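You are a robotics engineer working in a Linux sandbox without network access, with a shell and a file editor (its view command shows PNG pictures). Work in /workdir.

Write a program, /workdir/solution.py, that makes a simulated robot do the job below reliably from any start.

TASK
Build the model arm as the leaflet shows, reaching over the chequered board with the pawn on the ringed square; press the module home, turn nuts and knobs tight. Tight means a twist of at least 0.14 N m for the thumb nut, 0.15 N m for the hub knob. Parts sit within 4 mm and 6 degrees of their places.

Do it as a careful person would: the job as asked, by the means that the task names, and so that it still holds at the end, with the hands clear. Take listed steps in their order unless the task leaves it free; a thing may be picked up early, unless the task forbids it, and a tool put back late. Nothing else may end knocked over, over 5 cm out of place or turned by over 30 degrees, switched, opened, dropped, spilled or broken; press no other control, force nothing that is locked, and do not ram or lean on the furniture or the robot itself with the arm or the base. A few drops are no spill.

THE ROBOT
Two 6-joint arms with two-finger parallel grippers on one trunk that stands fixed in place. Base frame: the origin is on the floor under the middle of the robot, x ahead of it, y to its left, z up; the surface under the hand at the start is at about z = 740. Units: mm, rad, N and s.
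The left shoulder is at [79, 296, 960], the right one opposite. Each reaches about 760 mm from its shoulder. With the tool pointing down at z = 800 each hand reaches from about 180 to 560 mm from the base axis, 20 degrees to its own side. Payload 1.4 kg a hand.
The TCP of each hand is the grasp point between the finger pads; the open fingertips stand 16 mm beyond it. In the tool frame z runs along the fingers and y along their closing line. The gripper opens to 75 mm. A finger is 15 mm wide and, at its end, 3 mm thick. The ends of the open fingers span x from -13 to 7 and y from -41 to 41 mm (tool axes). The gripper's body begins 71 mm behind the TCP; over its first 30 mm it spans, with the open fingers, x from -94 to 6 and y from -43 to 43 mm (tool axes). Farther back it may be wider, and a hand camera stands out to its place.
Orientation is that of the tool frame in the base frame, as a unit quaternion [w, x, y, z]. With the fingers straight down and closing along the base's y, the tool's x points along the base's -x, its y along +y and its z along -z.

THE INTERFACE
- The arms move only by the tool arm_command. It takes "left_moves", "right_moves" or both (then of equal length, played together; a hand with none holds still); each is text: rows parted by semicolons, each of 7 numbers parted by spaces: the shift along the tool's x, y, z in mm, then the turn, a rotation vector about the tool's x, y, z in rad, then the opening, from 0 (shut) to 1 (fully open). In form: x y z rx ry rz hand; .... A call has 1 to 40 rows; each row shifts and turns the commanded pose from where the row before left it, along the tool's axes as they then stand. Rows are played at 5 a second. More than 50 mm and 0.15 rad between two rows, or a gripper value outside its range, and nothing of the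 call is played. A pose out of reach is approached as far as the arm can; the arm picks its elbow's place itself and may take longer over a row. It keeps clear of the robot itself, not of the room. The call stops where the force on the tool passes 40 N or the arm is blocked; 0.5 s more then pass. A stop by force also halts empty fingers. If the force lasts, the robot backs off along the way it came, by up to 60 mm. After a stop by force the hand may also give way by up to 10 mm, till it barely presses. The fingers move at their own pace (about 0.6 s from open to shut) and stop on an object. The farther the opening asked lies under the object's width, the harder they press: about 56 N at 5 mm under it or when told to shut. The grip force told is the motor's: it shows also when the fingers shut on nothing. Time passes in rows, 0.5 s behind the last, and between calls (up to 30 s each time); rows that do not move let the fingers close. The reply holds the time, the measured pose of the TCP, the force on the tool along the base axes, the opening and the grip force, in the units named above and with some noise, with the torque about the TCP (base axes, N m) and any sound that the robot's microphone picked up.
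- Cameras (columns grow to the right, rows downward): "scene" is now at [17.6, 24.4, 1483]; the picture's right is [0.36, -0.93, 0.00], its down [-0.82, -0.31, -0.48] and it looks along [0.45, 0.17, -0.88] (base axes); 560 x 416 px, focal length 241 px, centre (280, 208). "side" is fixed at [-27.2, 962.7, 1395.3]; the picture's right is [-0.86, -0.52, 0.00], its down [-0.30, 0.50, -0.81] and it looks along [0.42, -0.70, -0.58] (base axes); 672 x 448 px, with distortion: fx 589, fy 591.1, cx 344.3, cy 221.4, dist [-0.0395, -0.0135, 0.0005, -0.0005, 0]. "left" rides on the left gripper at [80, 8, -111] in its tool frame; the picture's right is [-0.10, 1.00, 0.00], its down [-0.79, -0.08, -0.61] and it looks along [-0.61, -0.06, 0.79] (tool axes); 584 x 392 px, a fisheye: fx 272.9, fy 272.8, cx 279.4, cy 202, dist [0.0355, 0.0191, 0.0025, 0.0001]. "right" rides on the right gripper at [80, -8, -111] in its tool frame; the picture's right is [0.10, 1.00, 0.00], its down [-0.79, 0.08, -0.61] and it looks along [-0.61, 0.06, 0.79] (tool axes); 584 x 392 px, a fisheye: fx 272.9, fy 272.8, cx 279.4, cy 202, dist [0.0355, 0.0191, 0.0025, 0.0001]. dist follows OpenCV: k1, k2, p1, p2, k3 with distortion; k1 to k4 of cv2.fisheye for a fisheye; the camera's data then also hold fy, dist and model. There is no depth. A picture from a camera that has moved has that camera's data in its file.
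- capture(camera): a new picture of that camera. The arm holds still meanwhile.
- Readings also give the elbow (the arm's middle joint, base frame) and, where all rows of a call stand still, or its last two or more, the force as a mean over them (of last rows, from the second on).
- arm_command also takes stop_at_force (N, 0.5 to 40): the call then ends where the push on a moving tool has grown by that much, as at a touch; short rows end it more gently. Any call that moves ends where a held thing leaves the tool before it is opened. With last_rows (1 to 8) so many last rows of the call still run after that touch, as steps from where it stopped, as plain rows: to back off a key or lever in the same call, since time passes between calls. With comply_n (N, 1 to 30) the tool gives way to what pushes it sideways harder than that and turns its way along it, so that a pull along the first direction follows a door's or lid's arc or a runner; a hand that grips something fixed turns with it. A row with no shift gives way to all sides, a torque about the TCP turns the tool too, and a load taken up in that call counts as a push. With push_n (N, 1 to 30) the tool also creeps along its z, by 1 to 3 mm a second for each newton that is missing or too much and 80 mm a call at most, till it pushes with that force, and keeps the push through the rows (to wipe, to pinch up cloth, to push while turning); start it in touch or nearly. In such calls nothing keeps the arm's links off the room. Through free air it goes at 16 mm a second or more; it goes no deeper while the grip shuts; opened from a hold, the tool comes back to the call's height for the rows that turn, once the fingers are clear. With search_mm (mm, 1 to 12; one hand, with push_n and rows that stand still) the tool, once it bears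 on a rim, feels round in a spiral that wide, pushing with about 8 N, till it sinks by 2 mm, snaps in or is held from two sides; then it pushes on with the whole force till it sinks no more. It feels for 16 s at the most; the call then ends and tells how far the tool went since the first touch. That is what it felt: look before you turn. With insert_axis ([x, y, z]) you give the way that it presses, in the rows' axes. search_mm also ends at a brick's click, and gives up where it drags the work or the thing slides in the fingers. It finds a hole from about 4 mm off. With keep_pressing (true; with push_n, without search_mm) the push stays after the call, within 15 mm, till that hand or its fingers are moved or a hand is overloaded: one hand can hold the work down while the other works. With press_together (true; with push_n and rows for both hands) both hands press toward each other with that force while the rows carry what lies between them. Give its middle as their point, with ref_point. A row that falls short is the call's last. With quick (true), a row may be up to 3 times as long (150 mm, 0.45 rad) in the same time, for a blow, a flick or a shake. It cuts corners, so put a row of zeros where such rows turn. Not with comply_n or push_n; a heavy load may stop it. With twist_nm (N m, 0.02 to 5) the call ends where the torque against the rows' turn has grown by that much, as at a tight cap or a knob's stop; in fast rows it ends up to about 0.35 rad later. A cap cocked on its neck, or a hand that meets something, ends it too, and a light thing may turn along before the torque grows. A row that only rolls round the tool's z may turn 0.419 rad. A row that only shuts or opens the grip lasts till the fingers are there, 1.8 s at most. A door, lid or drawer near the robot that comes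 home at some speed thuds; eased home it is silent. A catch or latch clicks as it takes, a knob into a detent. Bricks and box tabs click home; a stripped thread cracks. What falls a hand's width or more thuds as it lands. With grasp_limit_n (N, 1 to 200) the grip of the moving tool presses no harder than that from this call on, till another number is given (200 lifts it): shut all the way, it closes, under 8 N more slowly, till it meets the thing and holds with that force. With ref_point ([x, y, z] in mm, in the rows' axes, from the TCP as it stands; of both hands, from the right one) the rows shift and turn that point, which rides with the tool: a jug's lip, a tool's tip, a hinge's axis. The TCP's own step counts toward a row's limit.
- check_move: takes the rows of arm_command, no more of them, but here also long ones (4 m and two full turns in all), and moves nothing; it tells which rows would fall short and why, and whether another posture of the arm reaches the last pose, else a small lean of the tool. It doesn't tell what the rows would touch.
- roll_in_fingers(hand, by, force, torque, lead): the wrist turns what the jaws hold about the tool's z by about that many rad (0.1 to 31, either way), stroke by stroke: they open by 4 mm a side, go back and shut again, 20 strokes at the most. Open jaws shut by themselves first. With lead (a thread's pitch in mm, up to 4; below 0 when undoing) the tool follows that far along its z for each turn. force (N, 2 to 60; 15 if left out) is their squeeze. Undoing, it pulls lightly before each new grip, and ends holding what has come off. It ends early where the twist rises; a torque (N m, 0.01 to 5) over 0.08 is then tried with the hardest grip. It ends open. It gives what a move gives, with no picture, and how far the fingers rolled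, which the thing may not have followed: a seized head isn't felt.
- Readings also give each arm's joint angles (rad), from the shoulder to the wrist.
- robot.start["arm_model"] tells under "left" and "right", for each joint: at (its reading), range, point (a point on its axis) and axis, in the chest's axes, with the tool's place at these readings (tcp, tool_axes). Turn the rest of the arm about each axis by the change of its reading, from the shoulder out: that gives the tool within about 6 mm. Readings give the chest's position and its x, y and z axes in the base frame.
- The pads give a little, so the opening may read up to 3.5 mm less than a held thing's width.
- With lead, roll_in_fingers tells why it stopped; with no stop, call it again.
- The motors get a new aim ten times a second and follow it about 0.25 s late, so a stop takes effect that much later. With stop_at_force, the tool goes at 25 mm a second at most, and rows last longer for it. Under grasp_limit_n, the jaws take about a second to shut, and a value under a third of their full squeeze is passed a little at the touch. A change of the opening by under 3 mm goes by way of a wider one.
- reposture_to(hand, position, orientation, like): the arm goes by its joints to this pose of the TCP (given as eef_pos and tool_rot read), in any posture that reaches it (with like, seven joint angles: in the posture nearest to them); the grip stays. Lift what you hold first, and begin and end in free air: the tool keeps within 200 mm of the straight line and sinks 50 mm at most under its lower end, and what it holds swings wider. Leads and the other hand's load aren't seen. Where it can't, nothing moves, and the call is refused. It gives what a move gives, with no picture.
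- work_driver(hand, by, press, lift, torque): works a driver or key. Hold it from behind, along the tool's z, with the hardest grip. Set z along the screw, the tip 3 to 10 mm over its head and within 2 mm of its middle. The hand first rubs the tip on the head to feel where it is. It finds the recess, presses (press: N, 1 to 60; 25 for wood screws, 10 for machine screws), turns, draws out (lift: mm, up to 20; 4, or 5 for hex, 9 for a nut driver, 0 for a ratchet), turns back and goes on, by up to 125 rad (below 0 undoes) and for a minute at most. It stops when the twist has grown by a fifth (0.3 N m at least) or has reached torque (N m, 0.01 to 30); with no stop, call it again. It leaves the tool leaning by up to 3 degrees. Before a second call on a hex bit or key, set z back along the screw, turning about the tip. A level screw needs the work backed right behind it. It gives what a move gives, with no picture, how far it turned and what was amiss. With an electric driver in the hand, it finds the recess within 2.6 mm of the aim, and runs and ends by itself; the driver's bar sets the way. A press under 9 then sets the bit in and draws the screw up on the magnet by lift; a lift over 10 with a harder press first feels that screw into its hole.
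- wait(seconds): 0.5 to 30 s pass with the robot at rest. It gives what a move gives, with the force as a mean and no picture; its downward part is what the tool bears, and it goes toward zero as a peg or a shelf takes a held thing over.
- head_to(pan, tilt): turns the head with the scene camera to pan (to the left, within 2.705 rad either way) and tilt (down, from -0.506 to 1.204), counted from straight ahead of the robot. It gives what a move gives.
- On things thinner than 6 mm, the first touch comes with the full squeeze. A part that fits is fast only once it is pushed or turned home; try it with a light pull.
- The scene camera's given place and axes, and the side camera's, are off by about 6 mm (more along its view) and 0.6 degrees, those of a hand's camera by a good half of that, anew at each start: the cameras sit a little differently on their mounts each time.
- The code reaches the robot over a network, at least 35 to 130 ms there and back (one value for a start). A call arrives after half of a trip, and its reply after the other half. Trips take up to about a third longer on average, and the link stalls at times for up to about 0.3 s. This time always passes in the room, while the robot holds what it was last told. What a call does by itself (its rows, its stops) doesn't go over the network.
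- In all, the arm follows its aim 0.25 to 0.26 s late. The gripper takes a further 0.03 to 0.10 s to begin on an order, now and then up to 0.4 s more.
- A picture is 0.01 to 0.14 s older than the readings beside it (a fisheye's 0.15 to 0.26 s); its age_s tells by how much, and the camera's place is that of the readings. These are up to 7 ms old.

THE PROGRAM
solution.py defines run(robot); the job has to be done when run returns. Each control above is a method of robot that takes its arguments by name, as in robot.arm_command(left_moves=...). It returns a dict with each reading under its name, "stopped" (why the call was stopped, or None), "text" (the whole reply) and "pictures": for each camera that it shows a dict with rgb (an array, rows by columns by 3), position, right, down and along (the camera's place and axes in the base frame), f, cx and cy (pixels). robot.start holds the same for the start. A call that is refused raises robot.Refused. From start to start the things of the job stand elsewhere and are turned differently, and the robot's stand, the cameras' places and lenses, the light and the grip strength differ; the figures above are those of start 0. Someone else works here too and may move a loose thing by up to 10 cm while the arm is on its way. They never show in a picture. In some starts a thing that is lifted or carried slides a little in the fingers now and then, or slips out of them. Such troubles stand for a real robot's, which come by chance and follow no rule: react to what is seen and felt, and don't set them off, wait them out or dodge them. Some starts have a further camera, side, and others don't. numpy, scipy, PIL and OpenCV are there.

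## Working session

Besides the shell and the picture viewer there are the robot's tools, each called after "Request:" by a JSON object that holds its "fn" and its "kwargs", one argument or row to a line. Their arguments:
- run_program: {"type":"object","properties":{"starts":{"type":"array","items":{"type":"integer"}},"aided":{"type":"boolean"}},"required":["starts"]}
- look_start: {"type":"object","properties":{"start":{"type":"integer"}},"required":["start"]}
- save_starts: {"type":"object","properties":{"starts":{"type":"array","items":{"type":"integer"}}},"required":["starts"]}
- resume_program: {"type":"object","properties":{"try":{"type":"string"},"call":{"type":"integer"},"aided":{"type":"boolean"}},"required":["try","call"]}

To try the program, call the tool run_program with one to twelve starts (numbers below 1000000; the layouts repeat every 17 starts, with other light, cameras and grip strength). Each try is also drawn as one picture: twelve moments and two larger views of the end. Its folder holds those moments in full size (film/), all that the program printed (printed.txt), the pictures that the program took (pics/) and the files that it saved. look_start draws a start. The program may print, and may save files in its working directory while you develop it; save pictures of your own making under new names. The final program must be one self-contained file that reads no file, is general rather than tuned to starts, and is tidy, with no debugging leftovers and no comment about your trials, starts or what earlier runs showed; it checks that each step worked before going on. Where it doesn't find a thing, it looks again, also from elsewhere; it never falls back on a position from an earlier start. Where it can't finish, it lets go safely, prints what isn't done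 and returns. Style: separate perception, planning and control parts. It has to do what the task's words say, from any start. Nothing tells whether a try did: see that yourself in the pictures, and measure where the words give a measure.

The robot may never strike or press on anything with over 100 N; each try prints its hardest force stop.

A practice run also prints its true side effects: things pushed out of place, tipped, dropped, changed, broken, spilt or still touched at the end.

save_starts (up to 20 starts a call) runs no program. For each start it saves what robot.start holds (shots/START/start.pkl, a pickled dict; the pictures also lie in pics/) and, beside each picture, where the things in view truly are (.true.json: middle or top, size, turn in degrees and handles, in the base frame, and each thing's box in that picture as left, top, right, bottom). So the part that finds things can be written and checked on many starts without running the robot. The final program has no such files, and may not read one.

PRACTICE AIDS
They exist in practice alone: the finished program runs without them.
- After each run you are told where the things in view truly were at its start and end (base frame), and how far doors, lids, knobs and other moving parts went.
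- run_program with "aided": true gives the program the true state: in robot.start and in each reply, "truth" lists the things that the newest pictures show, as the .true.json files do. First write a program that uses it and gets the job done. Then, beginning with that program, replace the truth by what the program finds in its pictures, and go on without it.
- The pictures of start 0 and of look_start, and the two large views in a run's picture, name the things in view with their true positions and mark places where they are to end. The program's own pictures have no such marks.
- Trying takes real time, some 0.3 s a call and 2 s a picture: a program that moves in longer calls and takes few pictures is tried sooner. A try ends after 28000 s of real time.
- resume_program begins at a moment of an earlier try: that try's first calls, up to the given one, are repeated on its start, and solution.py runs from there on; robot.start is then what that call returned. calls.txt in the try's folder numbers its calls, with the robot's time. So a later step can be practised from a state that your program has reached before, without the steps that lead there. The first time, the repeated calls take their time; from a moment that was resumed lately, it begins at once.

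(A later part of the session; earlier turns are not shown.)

Request:
{"fn": "run_program", "kwargs": {
  "starts": [73,90,31,45,35,37,40,41,42,43,46,50],
  "aided": true
}}

```text
start 73: the program ran to its end; ended at 1231 s after 624 calls; force stops 0; side effects: none; picture: runs/027_start73/film.png
truly, at the start (base frame, mm): chequered baseboard middle [551.0, 35.0, 777.0], turned -91.0 degrees; model pawn middle [383.0, 258.0, 752.0], turned -83.0 degrees; driver board middle [377.0, 424.0, 748.0], turned 7.0 degrees; battery pack middle [446.0, 316.0, 749.0], turned 28.0 degrees; shoulder servo middle [391.0, 157.0, 776.0], turned -34.0 degrees; clamp bar middle [447.0, 519.0, 743.0], turned 114.0 degrees; servo horn middle [373.0, 22.0, 748.0], turned -154.0 degrees; upper arm middle [580.0, 416.0, 763.0], turned -173.0 degrees; counterweight middle [395.0, -37.0, 747.0], turned -68.0 degrees; counterweight middle [396.0, -264.0, 747.0], turned -18.0 degrees; elbow servo middle [491.0, -254.0, 776.0], turned -139.0 degrees; servo horn middle [472.0, -163.0, 748.0], turned 148.0 degrees; forearm middle [447.0, -356.0, 749.0], turned -14.0 degrees; finger servo middle [484.0, -461.0, 758.0], turned -73.0 degrees; model gripper middle [583.0, -175.0, 799.0], turned -79.0 degrees; push rod middle [717.0, -6.0, 743.0], turned 99.0 degrees
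truly, at the end (base frame, mm): chequered baseboard middle [552.0, 36.0, 777.0], turned -91.0 degrees; model pawn middle [513.0, -4.0, 772.0], turned 128.0 degrees; driver board middle [502.0, 147.0, 773.0], turned -92.0 degrees; battery pack middle [508.0, 79.0, 769.0], turned 89.0 degrees; shoulder servo middle [601.0, 135.0, 796.0], turned -91.0 degrees; clamp bar middle [601.0, 124.0, 799.0], turned 88.0 degrees; servo horn middle [373.0, 22.0, 748.0], turned -154.0 degrees; upper arm middle [580.0, 416.0, 763.0], turned -173.0 degrees; counterweight middle [395.0, -37.0, 747.0], turned -68.0 degrees; counterweight middle [396.0, -264.0, 747.0], turned -18.0 degrees; elbow servo middle [491.0, -254.0, 776.0], turned -139.0 degrees; servo horn middle [472.0, -163.0, 748.0], turned 148.0 degrees; forearm middle [447.0, -356.0, 749.0], turned -14.0 degrees; finger servo middle [484.0, -461.0, 758.0], turned -73.0 degrees; model gripper middle [583.0, -175.0, 799.0], turned -79.0 degrees; push rod middle [385.0, -201.0, 743.0], turned 0.0 degrees
0:442 1:34 2:87 3:38 4:32 5:35 6:471 7 FAIL no hand can take it to its place

start 90: the program ran to its end; ended at 1333 s after 630 calls; force stops 0; side effects: none; picture: runs/027_start90/film.png
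truly, at the start (base frame, mm): chequered baseboard middle [551.0, 35.0, 777.0], turned -91.0 degrees; model pawn middle [383.0, 258.0, 752.0], turned -83.0 degrees; driver board middle [377.0, 424.0, 748.0], turned 7.0 degrees; battery pack middle [446.0, 316.0, 749.0], turned 28.0 degrees; shoulder servo middle [391.0, 157.0, 776.0], turned -34.0 degrees; clamp bar middle [447.0, 519.0, 743.0], turned 114.0 degrees; servo horn middle [373.0, 22.0, 748.0], turned -154.0 degrees; upper arm middle [580.0, 416.0, 763.0], turned -173.0 degrees; counterweight middle [395.0, -37.0, 747.0], turned -68.0 degrees; counterweight middle [396.0, -264.0, 747.0], turned -18.0 degrees; elbow servo middle [491.0, -254.0, 776.0], turned -139.0 degrees; servo horn middle [472.0, -163.0, 748.0], turned 148.0 degrees; forearm middle [447.0, -356.0, 749.0], turned -14.0 degrees; finger servo middle [484.0, -461.0, 758.0], turned -73.0 degrees; model gripper middle [583.0, -175.0, 799.0], turned -79.0 degrees; push rod middle [717.0, -6.0, 743.0], turned 99.0 degrees
truly, at the end (base frame, mm): chequered baseboard middle [552.0, 35.0, 777.0], turned -91.0 degrees; model pawn middle [515.0, -5.0, 772.0], turned 126.0 degrees; driver board middle [502.0, 146.0, 773.0], turned -91.0 degrees; battery pack middle [508.0, 78.0, 769.0], turned 89.0 degrees; shoulder servo middle [602.0, 134.0, 796.0], turned -92.0 degrees; clamp bar middle [602.0, 124.0, 799.0], turned 88.0 degrees; servo horn middle [373.0, 22.0, 748.0], turned -154.0 degrees; upper arm middle [580.0, 416.0, 763.0], turned -173.0 degrees; counterweight middle [395.0, -37.0, 747.0], turned -68.0 degrees; counterweight middle [396.0, -264.0, 747.0], turned -18.0 degrees; elbow servo middle [491.0, -254.0, 776.0], turned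 -139.0 degrees; servo horn middle [472.0, -163.0, 748.0], turned 148.0 degrees; forearm middle [447.0, -356.0, 749.0], turned -14.0 degrees; finger servo middle [484.0, -461.0, 758.0], turned -73.0 degrees; model gripper middle [583.0, -175.0, 799.0], turned -79.0 degrees; push rod middle [669.0, -184.0, 743.0], turned 62.0 degrees
0:624 1:29 2:28 3:39 4:32 5:38 6:465 7 FAIL no hand can take it to its place

start 31: the program ran to its end; ended at 2620 s after 1390 calls; force stops 0; side effects: none; picture: runs/027_start31/film.png
truly, at the start (base frame, mm): chequered baseboard middle [537.0, 180.0, 777.0], turned -90.0 degrees; model pawn middle [474.0, -87.0, 752.0], turned -179.0 degrees; driver board middle [357.0, 360.0, 748.0], turned -84.0 degrees; battery pack middle [389.0, 253.0, 749.0], turned 15.0 degrees; shoulder servo middle [623.0, 591.0, 776.0], turned -98.0 degrees; clamp bar middle [723.0, 458.0, 743.0], turned -178.0 degrees; servo horn middle [506.0, 401.0, 748.0], turned -13.0 degrees; upper arm middle [483.0, 575.0, 763.0], turned 1.0 degrees; counterweight middle [410.0, -48.0, 747.0], turned -65.0 degrees; counterweight middle [392.0, 129.0, 747.0], turned 22.0 degrees; elbow servo middle [398.0, 19.0, 776.0], turned -150.0 degrees; servo horn middle [358.0, -239.0, 748.0], turned 18.0 degrees; forearm middle [432.0, -213.0, 749.0], turned 83.0 degrees; finger servo middle [324.0, 58.0, 758.0], turned 63.0 degrees; model gripper middle [642.0, -71.0, 799.0], turned -57.0 degrees; push rod middle [667.0, 111.0, 743.0], turned -94.0 degrees
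truly, at the end (base frame, mm): chequered baseboard middle [537.0, 181.0, 777.0], turned -90.0 degrees; model pawn middle [502.0, 140.0, 772.0], turned 71.0 degrees; driver board middle [483.0, 291.0, 773.0], turned -89.0 degrees; battery pack middle [492.0, 223.0, 769.0], turned 90.0 degrees; shoulder servo middle [583.0, 281.0, 796.0], turned -90.0 degrees; clamp bar middle [584.0, 271.0, 799.0], turned 89.0 degrees; servo horn middle [583.0, 271.0, 811.0], turned -178.0 degrees; upper arm middle [586.0, 237.0, 836.0], turned -85.0 degrees; counterweight middle [578.0, 329.0, 848.0], turned -45.0 degrees; counterweight middle [578.0, 330.0, 833.0], turned 27.0 degrees; elbow servo middle [653.0, 57.0, 780.0], turned 47.0 degrees; servo horn middle [661.0, 74.0, 785.0], turned -29.0 degrees; forearm middle [678.0, 72.0, 798.0], turned -28.0 degrees; finger servo middle [324.0, 58.0, 758.0], turned 63.0 degrees; model gripper middle [656.0, -85.0, 800.0], turned -53.0 degrees; push rod middle [381.0, 276.0, 743.0], turned -62.0 degrees
0:429 1:34 2:23 3:66 4:32 5:39 6:257 7:181 8:39 9:98 10:266 11:31 12:29 13:33 14:66 15:72 16:337 17 FAIL no hand can take it to its place

start 45: the program ran to its end; ended at 1445 s after 795 calls; force stops 0; side effects: arm gripper is still touched; picture: runs/027_start45/film.png
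truly, at the start (base frame, mm): chequered baseboard middle [487.0, 130.0, 777.0], turned -90.0 degrees; model pawn middle [359.0, 112.0, 752.0], turned -36.0 degrees; driver board middle [298.0, 418.0, 748.0], turned -3.0 degrees; battery pack middle [327.0, 206.0, 749.0], turned 32.0 degrees; shoulder servo middle [300.0, 509.0, 776.0], turned -157.0 degrees; clamp bar middle [602.0, 351.0, 743.0], turned -122.0 degrees; servo horn middle [536.0, 547.0, 748.0], turned -103.0 degrees; upper arm middle [493.0, 450.0, 763.0], turned 11.0 degrees; counterweight middle [336.0, -94.0, 747.0], turned -34.0 degrees; counterweight middle [312.0, -164.0, 747.0], turned 106.0 degrees; elbow servo middle [306.0, -262.0, 776.0], turned -41.0 degrees; servo horn middle [423.0, -112.0, 748.0], turned -42.0 degrees; forearm middle [397.0, -278.0, 749.0], turned -92.0 degrees; finger servo middle [459.0, -196.0, 758.0], turned 166.0 degrees; model gripper middle [535.0, -130.0, 799.0], turned -92.0 degrees; push rod middle [643.0, 51.0, 743.0], turned 102.0 degrees
truly, at the end (base frame, mm): chequered baseboard middle [488.0, 130.0, 777.0], turned -90.0 degrees; model pawn middle [450.0, 91.0, 772.0], turned -126.0 degrees; driver board middle [435.0, 240.0, 773.0], turned -90.0 degrees; battery pack middle [443.0, 173.0, 769.0], turned 90.0 degrees; shoulder servo middle [535.0, 230.0, 796.0], turned -91.0 degrees; clamp bar middle [536.0, 220.0, 799.0], turned -92.0 degrees; servo horn middle [535.0, 220.0, 811.0], turned -91.0 degrees; upper arm middle [536.0, 186.0, 836.0], turned -89.0 degrees; counterweight middle [535.0, 278.0, 833.0], turned -123.0 degrees; counterweight middle [535.0, 278.0, 848.0], turned 3.0 degrees; elbow servo middle [538.0, 100.0, 856.0], turned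 -90.0 degrees; servo horn middle [538.0, 90.0, 872.0], turned -2.0 degrees; forearm middle [519.0, 90.0, 883.0], turned -180.0 degrees; finger servo middle [459.0, -196.0, 758.0], turned 166.0 degrees; model gripper middle [269.0, -451.0, 916.0], turned 143.0 degrees; push rod middle [402.0, -53.0, 743.0], turned 180.0 degrees
0:69 1:26 2:28 3:38 4:30 5:39 6:177 7:177 8:50 9:31 10:205 11:32 12:35 13:69 14:34 15:76 16:242 17 CRASH

start 35: the program ran to its end; ended at 228 s after 122 calls; force stops 0; side effects: none; picture: runs/027_start35/film.png
truly, at the start (base frame, mm): chequered baseboard middle [462.0, 173.0, 777.0], turned -1.0 degrees; model pawn middle [448.0, -69.0, 752.0], turned -38.0 degrees; driver board middle [259.0, 347.0, 748.0], turned -138.0 degrees; battery pack middle [247.0, 120.0, 749.0], turned -30.0 degrees; shoulder servo middle [556.0, 351.0, 776.0], turned 100.0 degrees; clamp bar middle [409.0, 396.0, 743.0], turned 28.0 degrees; servo horn middle [342.0, 365.0, 748.0], turned 80.0 degrees; upper arm middle [313.0, 566.0, 763.0], turned 158.0 degrees; counterweight middle [588.0, -334.0, 747.0], turned 36.0 degrees; counterweight middle [297.0, -9.0, 747.0], turned 131.0 degrees; elbow servo middle [298.0, -75.0, 776.0], turned 106.0 degrees; servo horn middle [297.0, -213.0, 748.0], turned 49.0 degrees; forearm middle [324.0, -293.0, 749.0], turned -172.0 degrees; finger servo middle [301.0, 38.0, 758.0], turned -167.0 degrees; model gripper middle [436.0, -171.0, 799.0], turned -91.0 degrees; push rod middle [601.0, -59.0, 743.0], turned -111.0 degrees
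truly, at the end (base frame, mm): chequered baseboard middle [462.0, 173.0, 777.0], turned -1.0 degrees; model pawn middle [503.0, 134.0, 772.0], turned 113.0 degrees; driver board middle [259.0, 347.0, 748.0], turned -138.0 degrees; battery pack middle [419.0, 129.0, 769.0], turned 179.0 degrees; shoulder servo middle [556.0, 351.0, 776.0], turned 100.0 degrees; clamp bar middle [409.0, 396.0, 743.0], turned 28.0 degrees; servo horn middle [342.0, 365.0, 748.0], turned 80.0 degrees; upper arm middle [313.0, 566.0, 763.0], turned 158.0 degrees; counterweight middle [588.0, -334.0, 747.0], turned 36.0 degrees; counterweight middle [297.0, -9.0, 747.0], turned 131.0 degrees; elbow servo middle [298.0, -75.0, 776.0], turned 106.0 degrees; servo horn middle [297.0, -213.0, 748.0], turned 49.0 degrees; forearm middle [324.0, -293.0, 749.0], turned -172.0 degrees; finger servo middle [301.0, 38.0, 758.0], turned -167.0 degrees; model gripper middle [436.0, -171.0, 799.0], turned -91.0 degrees; push rod middle [601.0, -59.0, 743.0], turned -111.0 degrees
0:107 1:28 2 FAIL no hand can take it to its place

start 37: the program ran to its end; ended at 1427 s after 793 calls; force stops 0; side effects: none; picture: runs/027_start37/film.png
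truly, at the start (base frame, mm): chequered baseboard middle [425.0, 174.0, 777.0], turned -91.0 degrees; model pawn middle [310.0, -27.0, 752.0], turned -160.0 degrees; driver board middle [291.0, 436.0, 748.0], turned 92.0 degrees; battery pack middle [243.0, 235.0, 749.0], turned -14.0 degrees; shoulder servo middle [497.0, 494.0, 776.0], turned -59.0 degrees; clamp bar middle [401.0, 397.0, 743.0], turned -99.0 degrees; servo horn middle [657.0, 527.0, 748.0], turned 170.0 degrees; upper arm middle [416.0, 555.0, 763.0], turned 0.0 degrees; counterweight middle [261.0, 89.0, 747.0], turned -55.0 degrees; counterweight middle [613.0, -166.0, 747.0], turned -147.0 degrees; elbow servo middle [585.0, -276.0, 776.0], turned 120.0 degrees; servo horn middle [559.0, 42.0, 748.0], turned -104.0 degrees; forearm middle [349.0, -140.0, 749.0], turned 68.0 degrees; finger servo middle [276.0, -170.0, 758.0], turned 34.0 degrees; model gripper middle [580.0, -63.0, 799.0], turned -113.0 degrees; push rod middle [572.0, 174.0, 743.0], turned -82.0 degrees
truly, at the end (base frame, mm): chequered baseboard middle [425.0, 175.0, 777.0], turned -91.0 degrees; model pawn middle [387.0, 135.0, 772.0], turned 110.0 degrees; driver board middle [375.0, 285.0, 773.0], turned -92.0 degrees; battery pack middle [382.0, 217.0, 769.0], turned -91.0 degrees; shoulder servo middle [475.0, 273.0, 796.0], turned -92.0 degrees; clamp bar middle [474.0, 263.0, 799.0], turned -93.0 degrees; servo horn middle [474.0, 264.0, 811.0], turned 178.0 degrees; upper arm middle [474.0, 229.0, 836.0], turned -91.0 degrees; counterweight middle [476.0, 322.0, 833.0], turned -82.0 degrees; counterweight middle [477.0, 322.0, 848.0], turned -42.0 degrees; elbow servo middle [471.0, 144.0, 857.0], turned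 -91.0 degrees; servo horn middle [471.0, 134.0, 872.0], turned -1.0 degrees; forearm middle [451.0, 134.0, 882.0], turned 179.0 degrees; finger servo middle [514.0, 132.0, 901.0], turned 179.0 degrees; model gripper middle [385.0, 135.0, 865.0], turned -1.0 degrees; push rod middle [450.0, 133.0, 912.0], turned -1.0 degrees
0:130 1:29 2:29 3:60 4:28 5:30 6:141 7:186 8:50 9:33 10:165 11:32 12:36 13:80 14:30 15:36 16:167 17:47 18:39 19:28

start 40: the program ran to its end; ended at 1647 s after 938 calls; force stops 0; side effects: none; picture: runs/027_start40/film.png
truly, at the start (base frame, mm): chequered baseboard middle [437.0, 130.0, 777.0], turned -90.0 degrees; model pawn middle [439.0, -193.0, 752.0], turned 159.0 degrees; driver board middle [273.0, 341.0, 748.0], turned 93.0 degrees; battery pack middle [261.0, 173.0, 749.0], turned -76.0 degrees; shoulder servo middle [591.0, 233.0, 776.0], turned 54.0 degrees; clamp bar middle [346.0, 624.0, 743.0], turned 155.0 degrees; servo horn middle [457.0, 592.0, 748.0], turned -85.0 degrees; upper arm middle [442.0, 490.0, 763.0], turned -1.0 degrees; counterweight middle [351.0, -253.0, 747.0], turned 162.0 degrees; counterweight middle [250.0, 8.0, 747.0], turned 37.0 degrees; elbow servo middle [339.0, -155.0, 776.0], turned 164.0 degrees; servo horn middle [364.0, -68.0, 748.0], turned 29.0 degrees; forearm middle [555.0, -313.0, 749.0], turned 1.0 degrees; finger servo middle [278.0, -100.0, 758.0], turned 1.0 degrees; model gripper middle [454.0, -87.0, 799.0], turned -108.0 degrees; push rod middle [579.0, 44.0, 743.0], turned -92.0 degrees
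truly, at the end (base frame, mm): chequered baseboard middle [527.0, 103.0, 777.0], turned -25.0 degrees; model pawn middle [547.0, 41.0, 772.0], turned 162.0 degrees; driver board middle [405.0, 101.0, 773.0], turned -25.0 degrees; battery pack middle [470.0, 80.0, 769.0], turned -25.0 degrees; shoulder servo middle [456.0, 188.0, 796.0], turned -25.0 degrees; clamp bar middle [464.0, 184.0, 799.0], turned 155.0 degrees; servo horn middle [465.0, 184.0, 811.0], turned -116.0 degrees; upper arm middle [496.0, 170.0, 836.0], turned -24.0 degrees; counterweight middle [412.0, 207.0, 848.0], turned 139.0 degrees; counterweight middle [412.0, 207.0, 833.0], turned 89.0 degrees; elbow servo middle [575.0, 135.0, 857.0], turned -23.0 degrees; servo horn middle [584.0, 131.0, 872.0], turned -27.0 degrees; forearm middle [576.0, 114.0, 882.0], turned -115.0 degrees; finger servo middle [603.0, 172.0, 901.0], turned 65.0 degrees; model gripper middle [549.0, 54.0, 866.0], turned -115.0 degrees; push rod middle [577.0, 113.0, 912.0], turned -115.0 degrees
0:79 1:33 2:34 3:38 4:37 5:37 6:201 7:155 8:32 9:33 10:150 11:31 12:63 13:73 14:27 15:75 16:326 17:79 18:27 19:65

start 41: the program ran to its end; ended at 1611 s after 889 calls; force stops 0; side effects: none; picture: runs/027_start41/film.png
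truly, at the start (base frame, mm): chequered baseboard middle [463.0, 55.0, 777.0], turned -87.0 degrees; model pawn middle [464.0, -185.0, 752.0], turned 76.0 degrees; driver board middle [262.0, 331.0, 748.0], turned -98.0 degrees; battery pack middle [288.0, 163.0, 749.0], turned 90.0 degrees; shoulder servo middle [233.0, 227.0, 776.0], turned 32.0 degrees; clamp bar middle [471.0, 332.0, 743.0], turned -54.0 degrees; servo horn middle [360.0, 267.0, 748.0], turned 9.0 degrees; upper arm middle [396.0, 442.0, 763.0], turned -167.0 degrees; counterweight middle [274.0, -133.0, 747.0], turned -171.0 degrees; counterweight middle [246.0, -233.0, 747.0], turned 122.0 degrees; elbow servo middle [402.0, -176.0, 776.0], turned -42.0 degrees; servo horn middle [312.0, -311.0, 748.0], turned -10.0 degrees; forearm middle [432.0, -354.0, 749.0], turned -3.0 degrees; finger servo middle [559.0, -248.0, 758.0], turned 158.0 degrees; model gripper middle [548.0, -184.0, 799.0], turned -87.0 degrees; push rod middle [616.0, -95.0, 743.0], turned -89.0 degrees
truly, at the end (base frame, mm): chequered baseboard middle [463.0, 55.0, 777.0], turned -87.0 degrees; model pawn middle [428.0, 13.0, 772.0], turned -40.0 degrees; driver board middle [405.0, 162.0, 773.0], turned -88.0 degrees; battery pack middle [417.0, 94.0, 769.0], turned 93.0 degrees; shoulder servo middle [505.0, 157.0, 796.0], turned -88.0 degrees; clamp bar middle [506.0, 147.0, 799.0], turned -88.0 degrees; servo horn middle [506.0, 147.0, 811.0], turned -88.0 degrees; upper arm middle [508.0, 113.0, 836.0], turned -86.0 degrees; counterweight middle [503.0, 205.0, 833.0], turned -155.0 degrees; counterweight middle [503.0, 205.0, 848.0], turned 35.0 degrees; elbow servo middle [513.0, 27.0, 857.0], turned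 -86.0 degrees; servo horn middle [513.0, 17.0, 872.0], turned 91.0 degrees; forearm middle [494.0, 16.0, 882.0], turned -177.0 degrees; finger servo middle [557.0, 20.0, 902.0], turned -177.0 degrees; model gripper middle [428.0, 13.0, 865.0], turned -177.0 degrees; push rod middle [492.0, 16.0, 912.0], turned 3.0 degrees
0:133 1:36 2:27 3:35 4:33 5:32 6:183 7:187 8:50 9:33 10:163 11:36 12:69 13:36 14:33 15:68 16:272 17:51 18:27 19:54

start 42: the program ran to its end; ended at 1788 s after 997 calls; force stops 0; side effects: none; picture: runs/027_start42/film.png
truly, at the start (base frame, mm): chequered baseboard middle [511.0, -12.0, 777.0], turned -91.0 degrees; model pawn middle [308.0, -176.0, 752.0], turned -82.0 degrees; driver board middle [364.0, 327.0, 748.0], turned 137.0 degrees; battery pack middle [314.0, -53.0, 749.0], turned 32.0 degrees; shoulder servo middle [312.0, 241.0, 776.0], turned 73.0 degrees; clamp bar middle [301.0, 103.0, 743.0], turned -133.0 degrees; servo horn middle [512.0, 309.0, 748.0], turned -148.0 degrees; upper arm middle [523.0, 471.0, 763.0], turned 67.0 degrees; counterweight middle [483.0, -312.0, 747.0], turned 61.0 degrees; counterweight middle [371.0, -212.0, 747.0], turned -166.0 degrees; elbow servo middle [499.0, -220.0, 776.0], turned -105.0 degrees; servo horn middle [392.0, -277.0, 748.0], turned -89.0 degrees; forearm middle [376.0, -448.0, 749.0], turned 165.0 degrees; finger servo middle [428.0, -232.0, 758.0], turned 87.0 degrees; model gripper middle [627.0, -250.0, 799.0], turned -98.0 degrees; push rod middle [655.0, 68.0, 743.0], turned 86.0 degrees
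truly, at the end (base frame, mm): chequered baseboard middle [512.0, -12.0, 777.0], turned -91.0 degrees; model pawn middle [475.0, -50.0, 772.0], turned -153.0 degrees; driver board middle [461.0, 99.0, 773.0], turned -91.0 degrees; battery pack middle [468.0, 31.0, 769.0], turned 89.0 degrees; shoulder servo middle [561.0, 88.0, 796.0], turned -91.0 degrees; clamp bar middle [561.0, 78.0, 799.0], turned -92.0 degrees; servo horn middle [561.0, 78.0, 811.0], turned 176.0 degrees; upper arm middle [560.0, 44.0, 836.0], turned -91.0 degrees; counterweight middle [562.0, 135.0, 848.0], turned 59.0 degrees; counterweight middle [562.0, 136.0, 833.0], turned -166.0 degrees; elbow servo middle [558.0, -42.0, 857.0], turned -91.0 degrees; servo horn middle [557.0, -52.0, 872.0], turned -93.0 degrees; forearm middle [538.0, -52.0, 882.0], turned 180.0 degrees; finger servo middle [601.0, -53.0, 902.0], turned 0.0 degrees; model gripper middle [472.0, -52.0, 865.0], turned 0.0 degrees; push rod middle [536.0, -53.0, 912.0], turned 180.0 degrees
0:80 1:34 2:28 3:34 4:31 5:32 6:326 7:199 8:25 9:39 10:239 11:67 12:66 13:37 14:32 15:32 16:318 17:38 18:26 19:55

start 43: the program ran to its end; ended at 1816 s after 965 calls; force stops 0; side effects: none; picture: runs/027_start43/film.png
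truly, at the start (base frame, mm): chequered baseboard middle [493.0, 36.0, 777.0], turned -88.0 degrees; model pawn middle [359.0, 155.0, 752.0], turned -117.0 degrees; driver board middle [311.0, 282.0, 748.0], turned 113.0 degrees; battery pack middle [306.0, 125.0, 749.0], turned 10.0 degrees; shoulder servo middle [391.0, 240.0, 776.0], turned 65.0 degrees; clamp bar middle [539.0, 297.0, 743.0], turned 137.0 degrees; servo horn middle [647.0, 172.0, 748.0], turned 93.0 degrees; upper arm middle [528.0, 449.0, 763.0], turned -2.0 degrees; counterweight middle [335.0, -117.0, 747.0], turned 159.0 degrees; counterweight middle [386.0, -335.0, 747.0], turned -90.0 degrees; elbow servo middle [462.0, -255.0, 776.0], turned 77.0 degrees; servo horn middle [324.0, 49.0, 748.0], turned 90.0 degrees; forearm middle [428.0, -473.0, 749.0], turned -92.0 degrees; finger servo middle [677.0, -228.0, 758.0], turned -101.0 degrees; model gripper middle [555.0, -208.0, 799.0], turned -78.0 degrees; push rod middle [628.0, 5.0, 743.0], turned -98.0 degrees
truly, at the end (base frame, mm): chequered baseboard middle [494.0, 36.0, 777.0], turned -88.0 degrees; model pawn middle [459.0, -5.0, 772.0], turned -70.0 degrees; driver board middle [438.0, 145.0, 773.0], turned -89.0 degrees; battery pack middle [448.0, 77.0, 769.0], turned 92.0 degrees; shoulder servo middle [538.0, 138.0, 796.0], turned -89.0 degrees; clamp bar middle [539.0, 127.0, 799.0], turned 90.0 degrees; servo horn middle [538.0, 128.0, 811.0], turned 90.0 degrees; upper arm middle [540.0, 93.0, 836.0], turned -87.0 degrees; counterweight middle [536.0, 186.0, 833.0], turned -112.0 degrees; counterweight middle [536.0, 185.0, 848.0], turned 0.0 degrees; elbow servo middle [544.0, 8.0, 856.0], turned -88.0 degrees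; servo horn middle [545.0, -2.0, 872.0], turned 90.0 degrees; forearm middle [526.0, -3.0, 882.0], turned -178.0 degrees; finger servo middle [590.0, -1.0, 900.0], turned 2.0 degrees; model gripper middle [460.0, -5.0, 868.0], turned 1.0 degrees; push rod middle [526.0, -2.0, 912.0], turned -178.0 degrees
0:111 1:28 2:46 3:34 4:31 5:32 6:278 7:192 8:44 9:32 10:228 11:32 12:65 13:40 14:38 15:36 16:337 17:43 18:41 19:71

start 46: the program ran to its end; ended at 2356 s after 1205 calls; force stops 0; side effects: none; picture: runs/027_start46/film.png
truly, at the start (base frame, mm): chequered baseboard middle [487.0, 80.0, 777.0], turned -90.0 degrees; model pawn middle [301.0, 171.0, 752.0], turned 48.0 degrees; driver board middle [341.0, 432.0, 748.0], turned -112.0 degrees; battery pack middle [337.0, 253.0, 749.0], turned -91.0 degrees; shoulder servo middle [607.0, 371.0, 776.0], turned -16.0 degrees; clamp bar middle [462.0, 333.0, 743.0], turned -136.0 degrees; servo horn middle [577.0, 277.0, 748.0], turned -63.0 degrees; upper arm middle [503.0, 472.0, 763.0], turned 4.0 degrees; counterweight middle [341.0, -34.0, 747.0], turned 75.0 degrees; counterweight middle [524.0, -323.0, 747.0], turned 62.0 degrees; elbow servo middle [475.0, -165.0, 776.0], turned 41.0 degrees; servo horn middle [451.0, -275.0, 748.0], turned -46.0 degrees; forearm middle [328.0, -296.0, 749.0], turned -55.0 degrees; finger servo middle [304.0, 120.0, 758.0], turned -35.0 degrees; model gripper middle [564.0, -177.0, 799.0], turned -68.0 degrees; push rod middle [663.0, 170.0, 743.0], turned 106.0 degrees
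truly, at the end (base frame, mm): chequered baseboard middle [487.0, 81.0, 777.0], turned -90.0 degrees; model pawn middle [450.0, 42.0, 772.0], turned -39.0 degrees; driver board middle [434.0, 191.0, 773.0], turned -90.0 degrees; battery pack middle [442.0, 123.0, 769.0], turned 90.0 degrees; shoulder servo middle [534.0, 181.0, 796.0], turned -90.0 degrees; clamp bar middle [534.0, 171.0, 799.0], turned -91.0 degrees; servo horn middle [534.0, 171.0, 811.0], turned -91.0 degrees; upper arm middle [534.0, 137.0, 836.0], turned -89.0 degrees; counterweight middle [533.0, 230.0, 833.0], turned -75.0 degrees; counterweight middle [532.0, 229.0, 848.0], turned 76.0 degrees; elbow servo middle [535.0, 51.0, 857.0], turned -89.0 degrees; servo horn middle [535.0, 41.0, 872.0], turned -1.0 degrees; forearm middle [516.0, 41.0, 882.0], turned -179.0 degrees; finger servo middle [579.0, 41.0, 902.0], turned 1.0 degrees; model gripper middle [450.0, 40.0, 865.0], turned 1.0 degrees; push rod middle [513.0, 40.0, 911.0], turned -179.0 degrees
0:218 1:82 2:27 3:74 4:32 5:38 6:300 7:221 8:39 9:32 10:406 11:38 12:76 13:122 14:52 15:78 16:362 17:43 18:33 19:32

start 50: the program ran to its end; ended at 1507 s after 816 calls; force stops 0; side effects: none; picture: runs/027_start50/film.png
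truly, at the start (base frame, mm): chequered baseboard middle [449.0, 141.0, 777.0], turned -94.0 degrees; model pawn middle [471.0, -50.0, 752.0], turned -20.0 degrees; driver board middle [368.0, 591.0, 748.0], turned -69.0 degrees; battery pack middle [390.0, -119.0, 749.0], turned -174.0 degrees; shoulder servo middle [234.0, 286.0, 776.0], turned 80.0 degrees; clamp bar middle [552.0, 367.0, 743.0], turned 110.0 degrees; servo horn middle [292.0, 323.0, 748.0], turned 73.0 degrees; upper arm middle [512.0, 436.0, 763.0], turned -3.0 degrees; counterweight middle [272.0, 14.0, 747.0], turned 142.0 degrees; counterweight middle [247.0, 105.0, 747.0], turned -114.0 degrees; elbow servo middle [297.0, -120.0, 776.0], turned -10.0 degrees; servo horn middle [445.0, -207.0, 748.0], turned 64.0 degrees; forearm middle [496.0, -339.0, 749.0], turned 92.0 degrees; finger servo middle [505.0, -196.0, 758.0], turned 130.0 degrees; model gripper middle [503.0, -119.0, 799.0], turned -98.0 degrees; push rod middle [584.0, 44.0, 743.0], turned 85.0 degrees
truly, at the end (base frame, mm): chequered baseboard middle [449.0, 142.0, 777.0], turned -94.0 degrees; model pawn middle [409.0, 105.0, 772.0], turned 34.0 degrees; driver board middle [404.0, 255.0, 773.0], turned -94.0 degrees; battery pack middle [407.0, 187.0, 769.0], turned -94.0 degrees; shoulder servo middle [503.0, 238.0, 796.0], turned -95.0 degrees; clamp bar middle [502.0, 228.0, 799.0], turned 85.0 degrees; servo horn middle [502.0, 229.0, 811.0], turned -5.0 degrees; upper arm middle [501.0, 194.0, 836.0], turned -93.0 degrees; counterweight middle [506.0, 287.0, 848.0], turned -8.0 degrees; counterweight middle [506.0, 287.0, 833.0], turned 82.0 degrees; elbow servo middle [497.0, 108.0, 856.0], turned -93.0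 degrees; servo horn middle [497.0, 98.0, 872.0], turned -5.0 degrees; forearm middle [478.0, 99.0, 882.0], turned 177.0 degrees; finger servo middle [542.0, 96.0, 900.0], turned 177.0 degrees; model gripper middle [412.0, 103.0, 867.0], turned -3.0 degrees; push rod middle [478.0, 99.0, 912.0], turned -3.0 degrees
0:75 1:37 2:30 3:34 4:34 5:29 6:148 7:187 8:36 9:34 10:149 11:33 12:31 13:32 14:39 15:121 16:250 17:46 18:59 19:52
```

```bash
cd /workdir; for s in 73 90 35 45; do echo "--- $s"; grep -E "SETBACK|==|FAIL|Trace|Error|push\?|stroke|missing|found" runs/027_start$s/log.txt | cut -c1-200 | tail -32; done; tail -30 runs/027_start45/log.txt | cut -c1-200
```

```text
--- 73
141 t406 == fetch push rod right 3.13 Grip(x=0, y=0, across='y', width=12, tip=1.2, cost=np.float64(1.2649110640673518), swing=-0.8377580409572782, roll=0.0) [385.0 -200.0 740.0]
147 t421 SETBACK push rod the fingers have missed the part
150 t424 == fetch push rod right 3.15 Grip(x=0, y=0, across='y', width=12, tip=1.2, cost=np.float64(1.2649110640673518), swing=-0.8377580409572782, roll=0.0) [385.0 -200.0 740.0]
152 t429 SETBACK push rod the part has moved
154 t432 == fetch push rod right 2.79 Grip(x=-25, y=0, across='y', width=12, tip=1.2, cost=np.float64(1.3), swing=0.0, roll=-0.22) [385.0 -200.0 740.0]
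169 t459 == pawn  [('left', (0.5), (0, 0, 'y', 9, 10, 0.0, 0.0, 0.0), -12)]
187 t489 == battery  [('left', (0.3), (0, 0, 'x', 32, 9.5, 0.0, 0.0, 0.0), 16)]
209 t524 == driver board  [('left', (0.0), (8, 0, 'y', 8, 2.5, 0.0, 0.0, 0.0), 0)]
218 t542 SETBACK driver board the baseboard is not where it was
234 t575 == driver board  [('left', (0.0), (8, 0, 'y', 8, 2.5, 0.0, 0.0, 0.0), 0)]
259 t610 == module  [('left', (0.0), (0, 0, 'y', 15, 7, 0.0, 0.0, 0.0), 0)]
282 t649 == shoulder servo  [('left', (1.5), (0, 0, 'x', 54, 19, 0.4, 0.0, 0.0), 32)]
301 t681 == clamp bar  [('left', (1.1), (0, 0, 'x', 25, 1.2, (0.0), 0.0, 0.0), 32)]
324 t716 == first thumb nut  [('left', (1.5), (0, 0, 'y', 21, 5, 0.0, 0.0, 0.0), 37)]
340 t739  stroke left 40.0 37.0
598 t1187 == second thumb nut  [('left', (3.1), (0, 0, 'y', 21, 5, 0.0, 0.0, 0.0), 50)]
606 t1199 SETBACK second thumb nut the fingers have missed the part
609 t1202 == second thumb nut  [('left', (2.9), (0, 0, 'y', 21, 5, 0.0, 0.0, 0.0), 50)]
611 t1204 SETBACK second thumb nut the part has moved
613 t1206 == second thumb nut  []
613 t1206 SETBACK second thumb nut no hand can take it to its place
615 t1209 == second thumb nut  []
615 t1209 SETBACK second thumb nut no hand can take it to its place
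617 t1213 == second thumb nut  []
617 t1213 SETBACK second thumb nut no hand can take it to its place
619 t1216 == second thumb nut  []
619 t1216 SETBACK second thumb nut no hand can take it to its place
621 t1219 == second thumb nut  []
621 t1219 SETBACK second thumb nut no hand can take it to its place
623 t1223 == second thumb nut  []
623 t1223 SETBACK second thumb nut no hand can take it to its place
623 t1223 FAIL second thumb nut no hand can take it to its place
--- 90
153 t473 found push rod [718.9 -129.7 740.0] [0.0 0.0 1.0]
153 t473  push? inf [718.9 -129.7] 61.2
169 t530 found push rod [694.8 -116.0 740.0] [0.0 0.0 1.0]
169 t530  push? 5.28 [694.8 -116.0] 70.39
184 t570 found push rod [704.6 -119.1 740.0] [0.0 0.0 1.0]
184 t570  push? inf [704.6 -119.1] 61.09
202 t632 found push rod [669.5 -183.9 740.0] [0.0 0.0 1.0]
202 t632 == pawn  [('left', (0.5), (0, 0, 'y', 9, 10, 0.0, 0.0, 0.0), -12)]
222 t669 == battery  [('left', (0.3), (0, 0, 'x', 32, 9.5, 0.0, 0.0, 0.0), 16)]
243 t698 == driver board  [('left', (0.0), (8, 0, 'y', 8, 2.5, 0.0, 0.0, 0.0), 0)]
263 t726 == module  [('left', (0.0), (0, 0, 'y', 15, 7, 0.0, 0.0, 0.0), 0)]
289 t765 == shoulder servo  [('left', (1.5), (0, 0, 'x', 54, 19, 0.4, 0.0, 0.0), 32)]
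308 t797 == clamp bar  [('left', (1.1), (0, 0, 'x', 25, 1.2, (0.0), 0.0, 0.0), 32)]
333 t836 == first thumb nut  [('left', (1.5), (0, 0, 'y', 21, 5, 0.0, 0.0, 0.0), 37)]
350 t858  stroke left 40.0 37.0
615 t1301 == second thumb nut  []
615 t1301 SETBACK second thumb nut no hand can take it to its place
617 t1304 == second thumb nut  []
617 t1304 SETBACK second thumb nut no hand can take it to its place
619 t1307 == second thumb nut  []
619 t1307 SETBACK second thumb nut no hand can take it to its place
621 t1310 == second thumb nut  []
621 t1310 SETBACK second thumb nut no hand can take it to its place
623 t1314 == second thumb nut  []
623 t1314 SETBACK second thumb nut no hand can take it to its place
625 t1317 == second thumb nut  []
625 t1317 SETBACK second thumb nut no hand can take it to its place
627 t1322 == second thumb nut  []
627 t1322 SETBACK second thumb nut no hand can take it to its place
629 t1326 == second thumb nut  []
629 t1326 SETBACK second thumb nut no hand can take it to its place
629 t1326 FAIL second thumb nut no hand can take it to its place
--- 35
36 t45 missing []
36 t45 == fetch shoulder knob left 0.0 Grip(x=0, y=0, across='y', width=25, tip=4, cost=0.0, swing=0.0, roll=0.0) [400.0 0.0 740.0]
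51 t82 == fetch elbow knob right 0.0 Grip(x=0, y=0, across='y', width=25, tip=4, cost=0.0, swing=0.0, roll=0.0) [430.0 30.0 740.0]
66 t112 == pawn  [('left', (0.1), (0, 0, 'y', 9, 10, 0.0, 0.0, 0.0), 0)]
86 t152 == battery  [('left', (0.2), (0, 0, 'x', 32, 9.5, 0.0, 0.0, 0.0), -12)]
107 t180 == driver board  []
107 t180 SETBACK driver board no hand can take it to its place
109 t186 == driver board  []
109 t186 SETBACK driver board no hand can take it to its place
111 t192 == driver board  []
111 t192 SETBACK driver board no hand can take it to its place
113 t197 == driver board  []
113 t197 SETBACK driver board no hand can take it to its place
115 t202 == driver board  []
115 t202 SETBACK driver board no hand can take it to its place
117 t207 == driver board  []
117 t207 SETBACK driver board no hand can take it to its place
119 t213 == driver board  []
119 t213 SETBACK driver board no hand can take it to its place
121 t219 == driver board  []
121 t219 SETBACK driver board no hand can take it to its place
121 t219 FAIL driver board no hand can take it to its place
--- 45
36 t47 missing []
36 t47 == fetch push rod left 2.62 Grip(x=0, y=0, across='y', width=12, tip=1.2, cost=np.float64(0.8), swing=0.0, roll=0.22) [400.0 -50.0 740.0]
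51 t92 == pawn  [('left', (0.0), (0, 0, 'y', 9, 10, 0.0, 0.0, 0.0), 0)]
69 t116 == battery  [('left', (0.0), (0, 0, 'x', 32, 9.5, 0.0, 0.0, 0.0), 0)]
90 t141 == driver board  [('left', (0.0), (8, 0, 'y', 8, 2.5, 0.0, 0.0, 0.0), 0)]
111 t169 == module  [('left', (0.0), (0, 0, 'y', 15, 7, 0.0, 0.0, 0.0), 0)]
133 t207 == shoulder servo  [('left', (0.1), (0, 0, 'y', 20, 23.5, 0.0, 0.0, 0.0), 0)]
154 t237 == clamp bar  [('left', (0.5), (0, 0, 'x', 25, 1.2, (0.0), 0.0, 0.0), 16)]
178 t276 == first thumb nut  [('left', (0.2), (0, 0, 'y', 21, 5, 0.0, 0.0, 0.0), 0)]
195 t302  stroke left 180.0 16.0
265 t454 == second thumb nut  [('left', (0.0), (0, 0, 'y', 21, 5, 0.0, 0.0, 0.0), 0)]
285 t481  stroke left 200.0 24.0
341 t631 == shoulder horn  [('left', (0.3), (0, 0, 'any', 34, 1.2, 0.0, 0.0, 0.0), 16)]
370 t680 == upper arm  [('left', (0.1), (20, 0, 'y', 31, 1.2, (0.0), 0.0, 0.0), 8)]
389 t712 == shoulder knob  [('left', (1.9), (0, 0, 'y', 25, 4, 0.0, 0.0, 0.0), 41)]
427 t780  stroke left 200.0 8.0
500 t916 == first counterweight  [('left', (0.0), (0, 0, 'y', 30, 4, 0.0, 0.0, 0.0), 0)]
522 t948 == second counterweight  [('left', (0.3), (0, 0, 'y', 30, 4, 0.0, 0.0, 0.0), 0)]
545 t983 == elbow servo  [('right', (0.0), (0, 0, 'y', 20, 23.5, 0.0, 0.0, 0.0), 0), ('left', (0.5), (0, 0, 'y', 20, 23.5, 0.0, 0.0, 0.0), -12)]
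561 t1013 == elbow servo  [('left', (0.5), (0, 0, 'y', 20, 23.5, 0.0, 0.0, 0.0), -12)]
581 t1053 == elbow horn  [('left', (0.6), (0, 0, 'any', 34, 1.2, 0.0, 0.0, 0.0), 24)]
603 t1086 == forearm  [('right', (0.0), (15, 0, 'y', 29, 1.2, (0.0), 0.0, 0.0), 0), ('left', (0.6), (15, 0, 'y', 29, 1.2, (0.0), 0.0, 0.0), 24)]
618 t1120 == forearm  [('left', (0.6), (15, 0, 'y', 29, 1.2, (0.0), 0.0, 0.0), 24)]
643 t1162 == elbow knob  [('left', (0.6), (0, 0, 'y', 25, 4, 0.0, 0.0, 0.0), 24)]
663 t1191  stroke left 110.0 24.0
777 t1404 == model gripper  [('right', (2.6), (0, 0, 'y', 22, 78.5, 0.0, 0.0, 0.0), 45)]
790 t1435 SETBACK model gripper the baseboard is not where it was
795 t1445 Traceback (most recent call last):
KeyError: 'None_gripper_width'
780 t1417   see model gripper 0.74/0.75 n164 s1 [0.2 0.7 -0.2 0.6 -0.1 -0.4] 
782 t1420   descend [1.3 1.4 6.1 0.1 -0.2 -0.0] -0.63
783 t1421   descend [1.6 0.9 5.7 0.2 -0.5 0.1] 0.58
784 t1422   descend [0.2 -0.0 2.0 0.1 -0.0 0.0] 0.76
785 t1423   descend [0.1 -0.7 -0.6 -0.2 0.1 -0.0] 0.15
786 t1424   shut 20.9 22
788 t1432   TEXT right hand out of reach, approached as far as the arm can: row 21 (row 21: the arm can't take that pose from this posture; short by 21.0 mm and 0.14 rad)
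790 t1435   see baseboard 0.23/0.34 n382 s10 [-2.3 1.7 -0.1 0.4 0.2 -0.2] [-2.6 -8.3 0.8 -0.1 -0.1 -1.6]
790 t1435 SETBACK model gripper the baseboard is not where it was
795 t1445 Traceback (most recent call last):
  File "/workdir/devrun.py", line 9, in go
    try: b.take_step(step); out.append('%d:%.0f'%(i,R.last['t']-t0))
         ~~~~~~~~~~~^^^^^^
  File "/workdir/src/j_builder.py", line 542, in take_step
    self.persist(self.mount, step)
    ~~~~~~~~~~~~^^^^^^^^^^^^^^^^^^
  File "/workdir/src/j_builder.py", line 507, in persist
    self.recover(step, trouble)
    ~~~~~~~~~~~~^^^^^^^^^^^^^^^
  File "/workdir/src/j_builder.py", line 483, in recover
    self.put_aside(step)
    ~~~~~~~~~~~~~~^^^^^^
  File "/workdir/src/j_builder.py", line 487, in put_aside
    width = round(self.arms.width(self.side))
                  ~~~~~~~~~~~~~~~^^^^^^^^^^^
  File "/workdir/src/h_arms.py", line 60, in width
    return self.reply[f"{side}_gripper_width"]
           ~~~~~~~~~~^^^^^^^^^^^^^^^^^^^^^^^^^
KeyError: 'None_gripper_width'
```

```bash
cd /workdir; cat top.py; ls runs/027_start73/*.pkl | head -30; python top.py runs/027_start73/state_36.pkl; cat src/e_world.py
```

```text
from dev import *
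def top(b,extra=(),name='v/top.png',box_=(300,850,-520,480),s=1.1):
    x0,x1,y0,y1=box_; im=np.full((int((x1-x0)*s),int((y1-y0)*s),3),255,np.uint8)
    P=lambda p:np.rint(np.c_[(y1-p[:,1])*s,(x1-p[:,0])*s]).astype(np.int32)
    for c in sorted(b.world.all_but().solids,key=lambda c:c[:,2].max()):
        g=int(np.clip(230-2*(c[:,2].max()-740),0,255)); cv2.fillConvexPoly(im,cv2.convexHull(P(c)),(g,g,g))
    for sh,col in extra:
        for c in sh.solids: cv2.polylines(im,[cv2.convexHull(P(c))],True,col,1)
    for x in range(x0//100*100,x1,100): cv2.putText(im,str(x),(0,int((x1-x)*s)),0,.4,(255,0,0))
    for y in range(y0//100*100,y1,100): cv2.putText(im,str(y),(int((y1-y)*s),im.shape[0]-3),0,.4,(255,0,0))
    cv2.imwrite(name,im)
if __name__=='__main__':
    _,b=load_state(sys.argv[1],None); top(b)
    for n in (5,22,39,56):
        _,b=load_state('runs/023_start%d/state_36.pkl'%n,None); print([(b.belief.errors[s][:6]/DEG).round(1) for s in SIDES])
runs/027_start73/errs.pkl
runs/027_start73/fits.pkl
runs/027_start73/rec.pkl
runs/027_start73/start.pkl
runs/027_start73/state_187.pkl
runs/027_start73/state_209.pkl
runs/027_start73/state_259.pkl
runs/027_start73/state_282.pkl
runs/027_start73/state_301.pkl
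runs/027_start73/state_324.pkl
runs/027_start73/state_36.pkl
runs/027_start73/state_598.pkl
runs/027_start73/state_623.pkl
[array([ 0. ,  0.1, -0.3, -3.4, -0.1,  1. ]), array([-0.2,  0.3, -0.2, -0.5, -1.4, -0.9])]
[array([ 0. , -0. , -0.4, -3.4, -0.2,  1. ]), array([-0.2,  0.2, -0.1, -0.7, -1.5, -1. ])]
[array([ 0. ,  0.2, -0.4, -3.4, -0.2,  0.9]), array([-0.2,  0.3, -0.2, -0.4, -1.4, -0.9])]
[array([ 0. ,  0.1, -0.4, -3.5, -0.1,  0.9]), array([-0.2,  0.3, -0.2, -0.4, -1.4, -0.9])]
# =============================================================================
# Perception: keeping track of the things
# =============================================================================

CAMERAS = {side: f"{side} camera" for side in SIDES}
GOOD_SUPPORT = 0.5


def on_table(shift, turn_deg):
    """Covariance of a step that keeps a thing flat on what it stands on."""
    return spread([shift, shift, 0.05], [0.03, 0.03, turn_deg])


def model_doubt(shape, pose, eye):
    """How far a fit may be off because the shape's sizes are not exact."""
    ray = transform(pose, shape.middle) - eye
    doubt = spread(0.15, 0.03 + 10 / shape.radius ** 1.15)
    doubt[:3, :3] += np.outer(ray, ray) * (0.12 / shape.radius) ** 2
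    return doubt


class World:
    """The things on the table, with the belief about where they are."""

    def __init__(self, belief):
        self.belief = belief
        self.shapes, self.last_seen = {}, {}
        self.mounted = [BOARD]
        self.scenery = Shape()
        self.table = np.zeros(MAP_SIZE, np.uint8)

    def add(self, thing, shape, pose, doubt, moves_with=None):
        self.shapes[thing] = shape
        self.belief.put(thing, pose, doubt, moves_with)

    def lose(self, *things):
        for thing in things:
            self.last_seen[thing] = transform(self.belief.pose(thing), self.shapes.pop(thing).middle)

    def all_but(self, *things):
        return joined([self.scenery] + [shape.at(self.belief.pose(thing))
                                        for thing, shape in self.shapes.items() if thing not in things])

    def find(self, views, steps, fallen=False):
        """Enters the parts of these steps that the views show; returns the other steps."""
        steps = list(steps)
        for thorough in (False, True):
            if steps:
                wanted = [LOADED_STAND if step.kind is MODEL_GRIPPER and STAND not in self.shapes
                          else step.kind for step in steps]
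                found = find_parts(TableMap(views, self.all_but()), self.table, wanted, thorough, fallen)
                for kind, pose in sorted(found, key=lambda entry: -entry[1][1, 3]):
                    self._enter(steps.pop(wanted.index(kind)), kind, pose)
                    wanted.remove(kind)
        return steps

    def _enter(self, step, kind, pose):
        doubt = on_table(4, 3 + 100 / kind.shape.radius * (kind.turns != ROUND))
        if kind is LOADED_STAND:
            self.add(STAND, STAND_SHAPE, pose, doubt)
            self.add(step.name, step.kind.shape, raised(pose, STAND_FLOOR), spread(0.5, [1, 1, 3]), STAND)
        else:
            self.add(step.name, kind.shape, pose, doubt)

    def riders(self, thing):
        """A thing with all that is mounted on it."""
        return [thing] + [rider for other in self.mounted if other != BOARD and STEP_OF[other].base == thing
                          for rider in self.riders(other)]

    def move(self, thing, pose, doubt):
        """A thing has gone to about this pose, with all that is mounted on it."""
        riders, motion = self.riders(thing), pose @ inverse(self.belief.pose(thing))
        self.belief.poses.update({rider: motion @ self.belief.pose(rider) for rider in riders})
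        self.belief.loosen(riders, doubt)

    def jostle(self, thing):
        """A mounted part, and each of those that bear it, may have moved within its play."""
        bearer = thing
        while bearer in STEP_OF:
            step = STEP_OF[bearer]
            self.belief.loosen(self.riders(bearer), spread([0.3, 0.3, 0.1], [0.25, 0.25, 0.7]))
            self.belief.measure(bearer, step.base, self.belief.pose(step.base) @ step.seat,
                                spread([1.8, 1.8, 1.2], [2.5, 2.5, 9]))
            bearer = step.base
        self.belief.loosen(self.riders(BOARD), on_table(0.15, 0.05))

    def mount_camera(self, side, picture, opening):
        """Works out how a hand's camera sits, from where it shows the fingers."""
        view, tool = View(picture), self.belief.postures[side].pose
        fit = locate(view, finger_outline(opening), tool, spread([2.5, 2.5, 4], 0.35, view.pose), count=4)
        seen = fit.support > GOOD_SUPPORT
        mount = inverse(fit.pose if seen else tool) @ view.pose
        tool = self.belief.tool(side)
        self.belief.put(CAMERAS[side], tool @ mount, spread(0.01, 0.01), side, side)
        self.belief.loosen([CAMERAS[side]], spread(0.5 if seen else 3, 0.3), tool[:3, 3])
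        log('mount', side, fit.support)  #DEV
        return seen

    def aim(self, view, side, opening, posture=None):
        """Gives a hand's view the pose that it is now believed to have been taken from."""
        tool = self.belief.tool(side, posture)
        view.pose = tool @ self.belief.poses[CAMERAS[side]]
        view.hand = hand_shape(opening).at(tool)
        return view

    def observe(self, view, side, thing, upset=None):
        """Corrects the belief about a thing, if the view shows it; returns the fit.

        `upset` is the covariance of a step that the thing may or may not have made.
        """
        belief, camera, shape = self.belief, CAMERAS[side], self.shapes[thing]
        pose, others = belief.pose(thing), self.all_but(thing)
        doubt = belief.doubt(thing, camera) + model_doubt(shape, pose, view.eye)
        fit = locate(view, shape, pose, doubt, others, 3)
        enough = 16 if thing != BOARD else 800 if np.trace(doubt[:3, :3]) > 30 else 150
        far = locate(view, shape, pose, doubt + upset, others, 4) if upset is not None else fit
        log('  see', thing, '%.2f/%.2f n%d s%.0f' % (fit.support, far.support, fit.samples, fit.surprise), sv(step_between(pose, fit.pose)), sv(step_between(pose, far.pose)) if far.support > fit.support + 0.03 else '')  #DEV
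        if far.samples >= enough and far.support > max(fit.support + self.wariness(thing, far), GOOD_SUPPORT) or (
                upset is not None and fit.surprise > 25 and far.support > GOOD_SUPPORT):
            belief.loosen(self.riders(thing), upset)
            fit, doubt = far, doubt + upset
            log('  UPSET', thing)  #DEV
        fit.good = fit.samples >= enough and fit.support > GOOD_SUPPORT + 0.05 * (thing == BOARD)
        note_fit(view, thing, fit)  #DEV
        if fit.good:
            belief.learn(thing, camera, doubt, fit.pose, fit.covariance)
        return fit

    def wariness(self, thing, fit):
        """How much more support than the expected pose a fit needs to show that a thing has moved."""
        if thing not in self.mounted:
            return 0.06
        chance, step = 0.04 + (fit.samples + 1) ** -0.5, STEP_OF.get(thing)
        if thing == BOARD or step.kind in LINKS:
            return chance
        astray = norm(transform(inverse(self.seat(step)) @ fit.pose, UP * step.entry)[:2])
        return chance + np.interp(astray, (2, 4), (0, 0.15))

    def seat(self, step):
        """The pose that a step's part is to have."""
        seat = self.belief.pose(step.base) @ step.seat
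        if len(step.pins) == 1:
            seat[:2, 3] = transform(self.belief.pose(*step.pins), HORN.shape.middle)[:2]
        elif step.pins:
            first, second = (transform(self.belief.pose(thing), UP * self.shapes[thing].height)
                             for thing in step.pins)
            seat = level_pose(*(first + second)[:2] / 2, seat[2, 3], np.arctan2(*(second - first)[1::-1]))
        return seat

    def misfit(self, step):
        """How far a part is from its seat: sideways, upward and in tilt."""
        offset = inverse(self.seat(step)) @ self.belief.pose(step.name)
        return np.array([norm(offset[:2, 3]), offset[2, 3], tilt_of(offset)])

    def leaflet_seat(self, thing):
        return self.belief.pose(BOARD) @ leaflet_pose(thing)

    def skew(self, thing):
        """How far a part is turned from the way that the leaflet shows it."""
        return wrap(yaw_of(self.belief.pose(thing)) - yaw_of(self.leaflet_seat(thing)))
```

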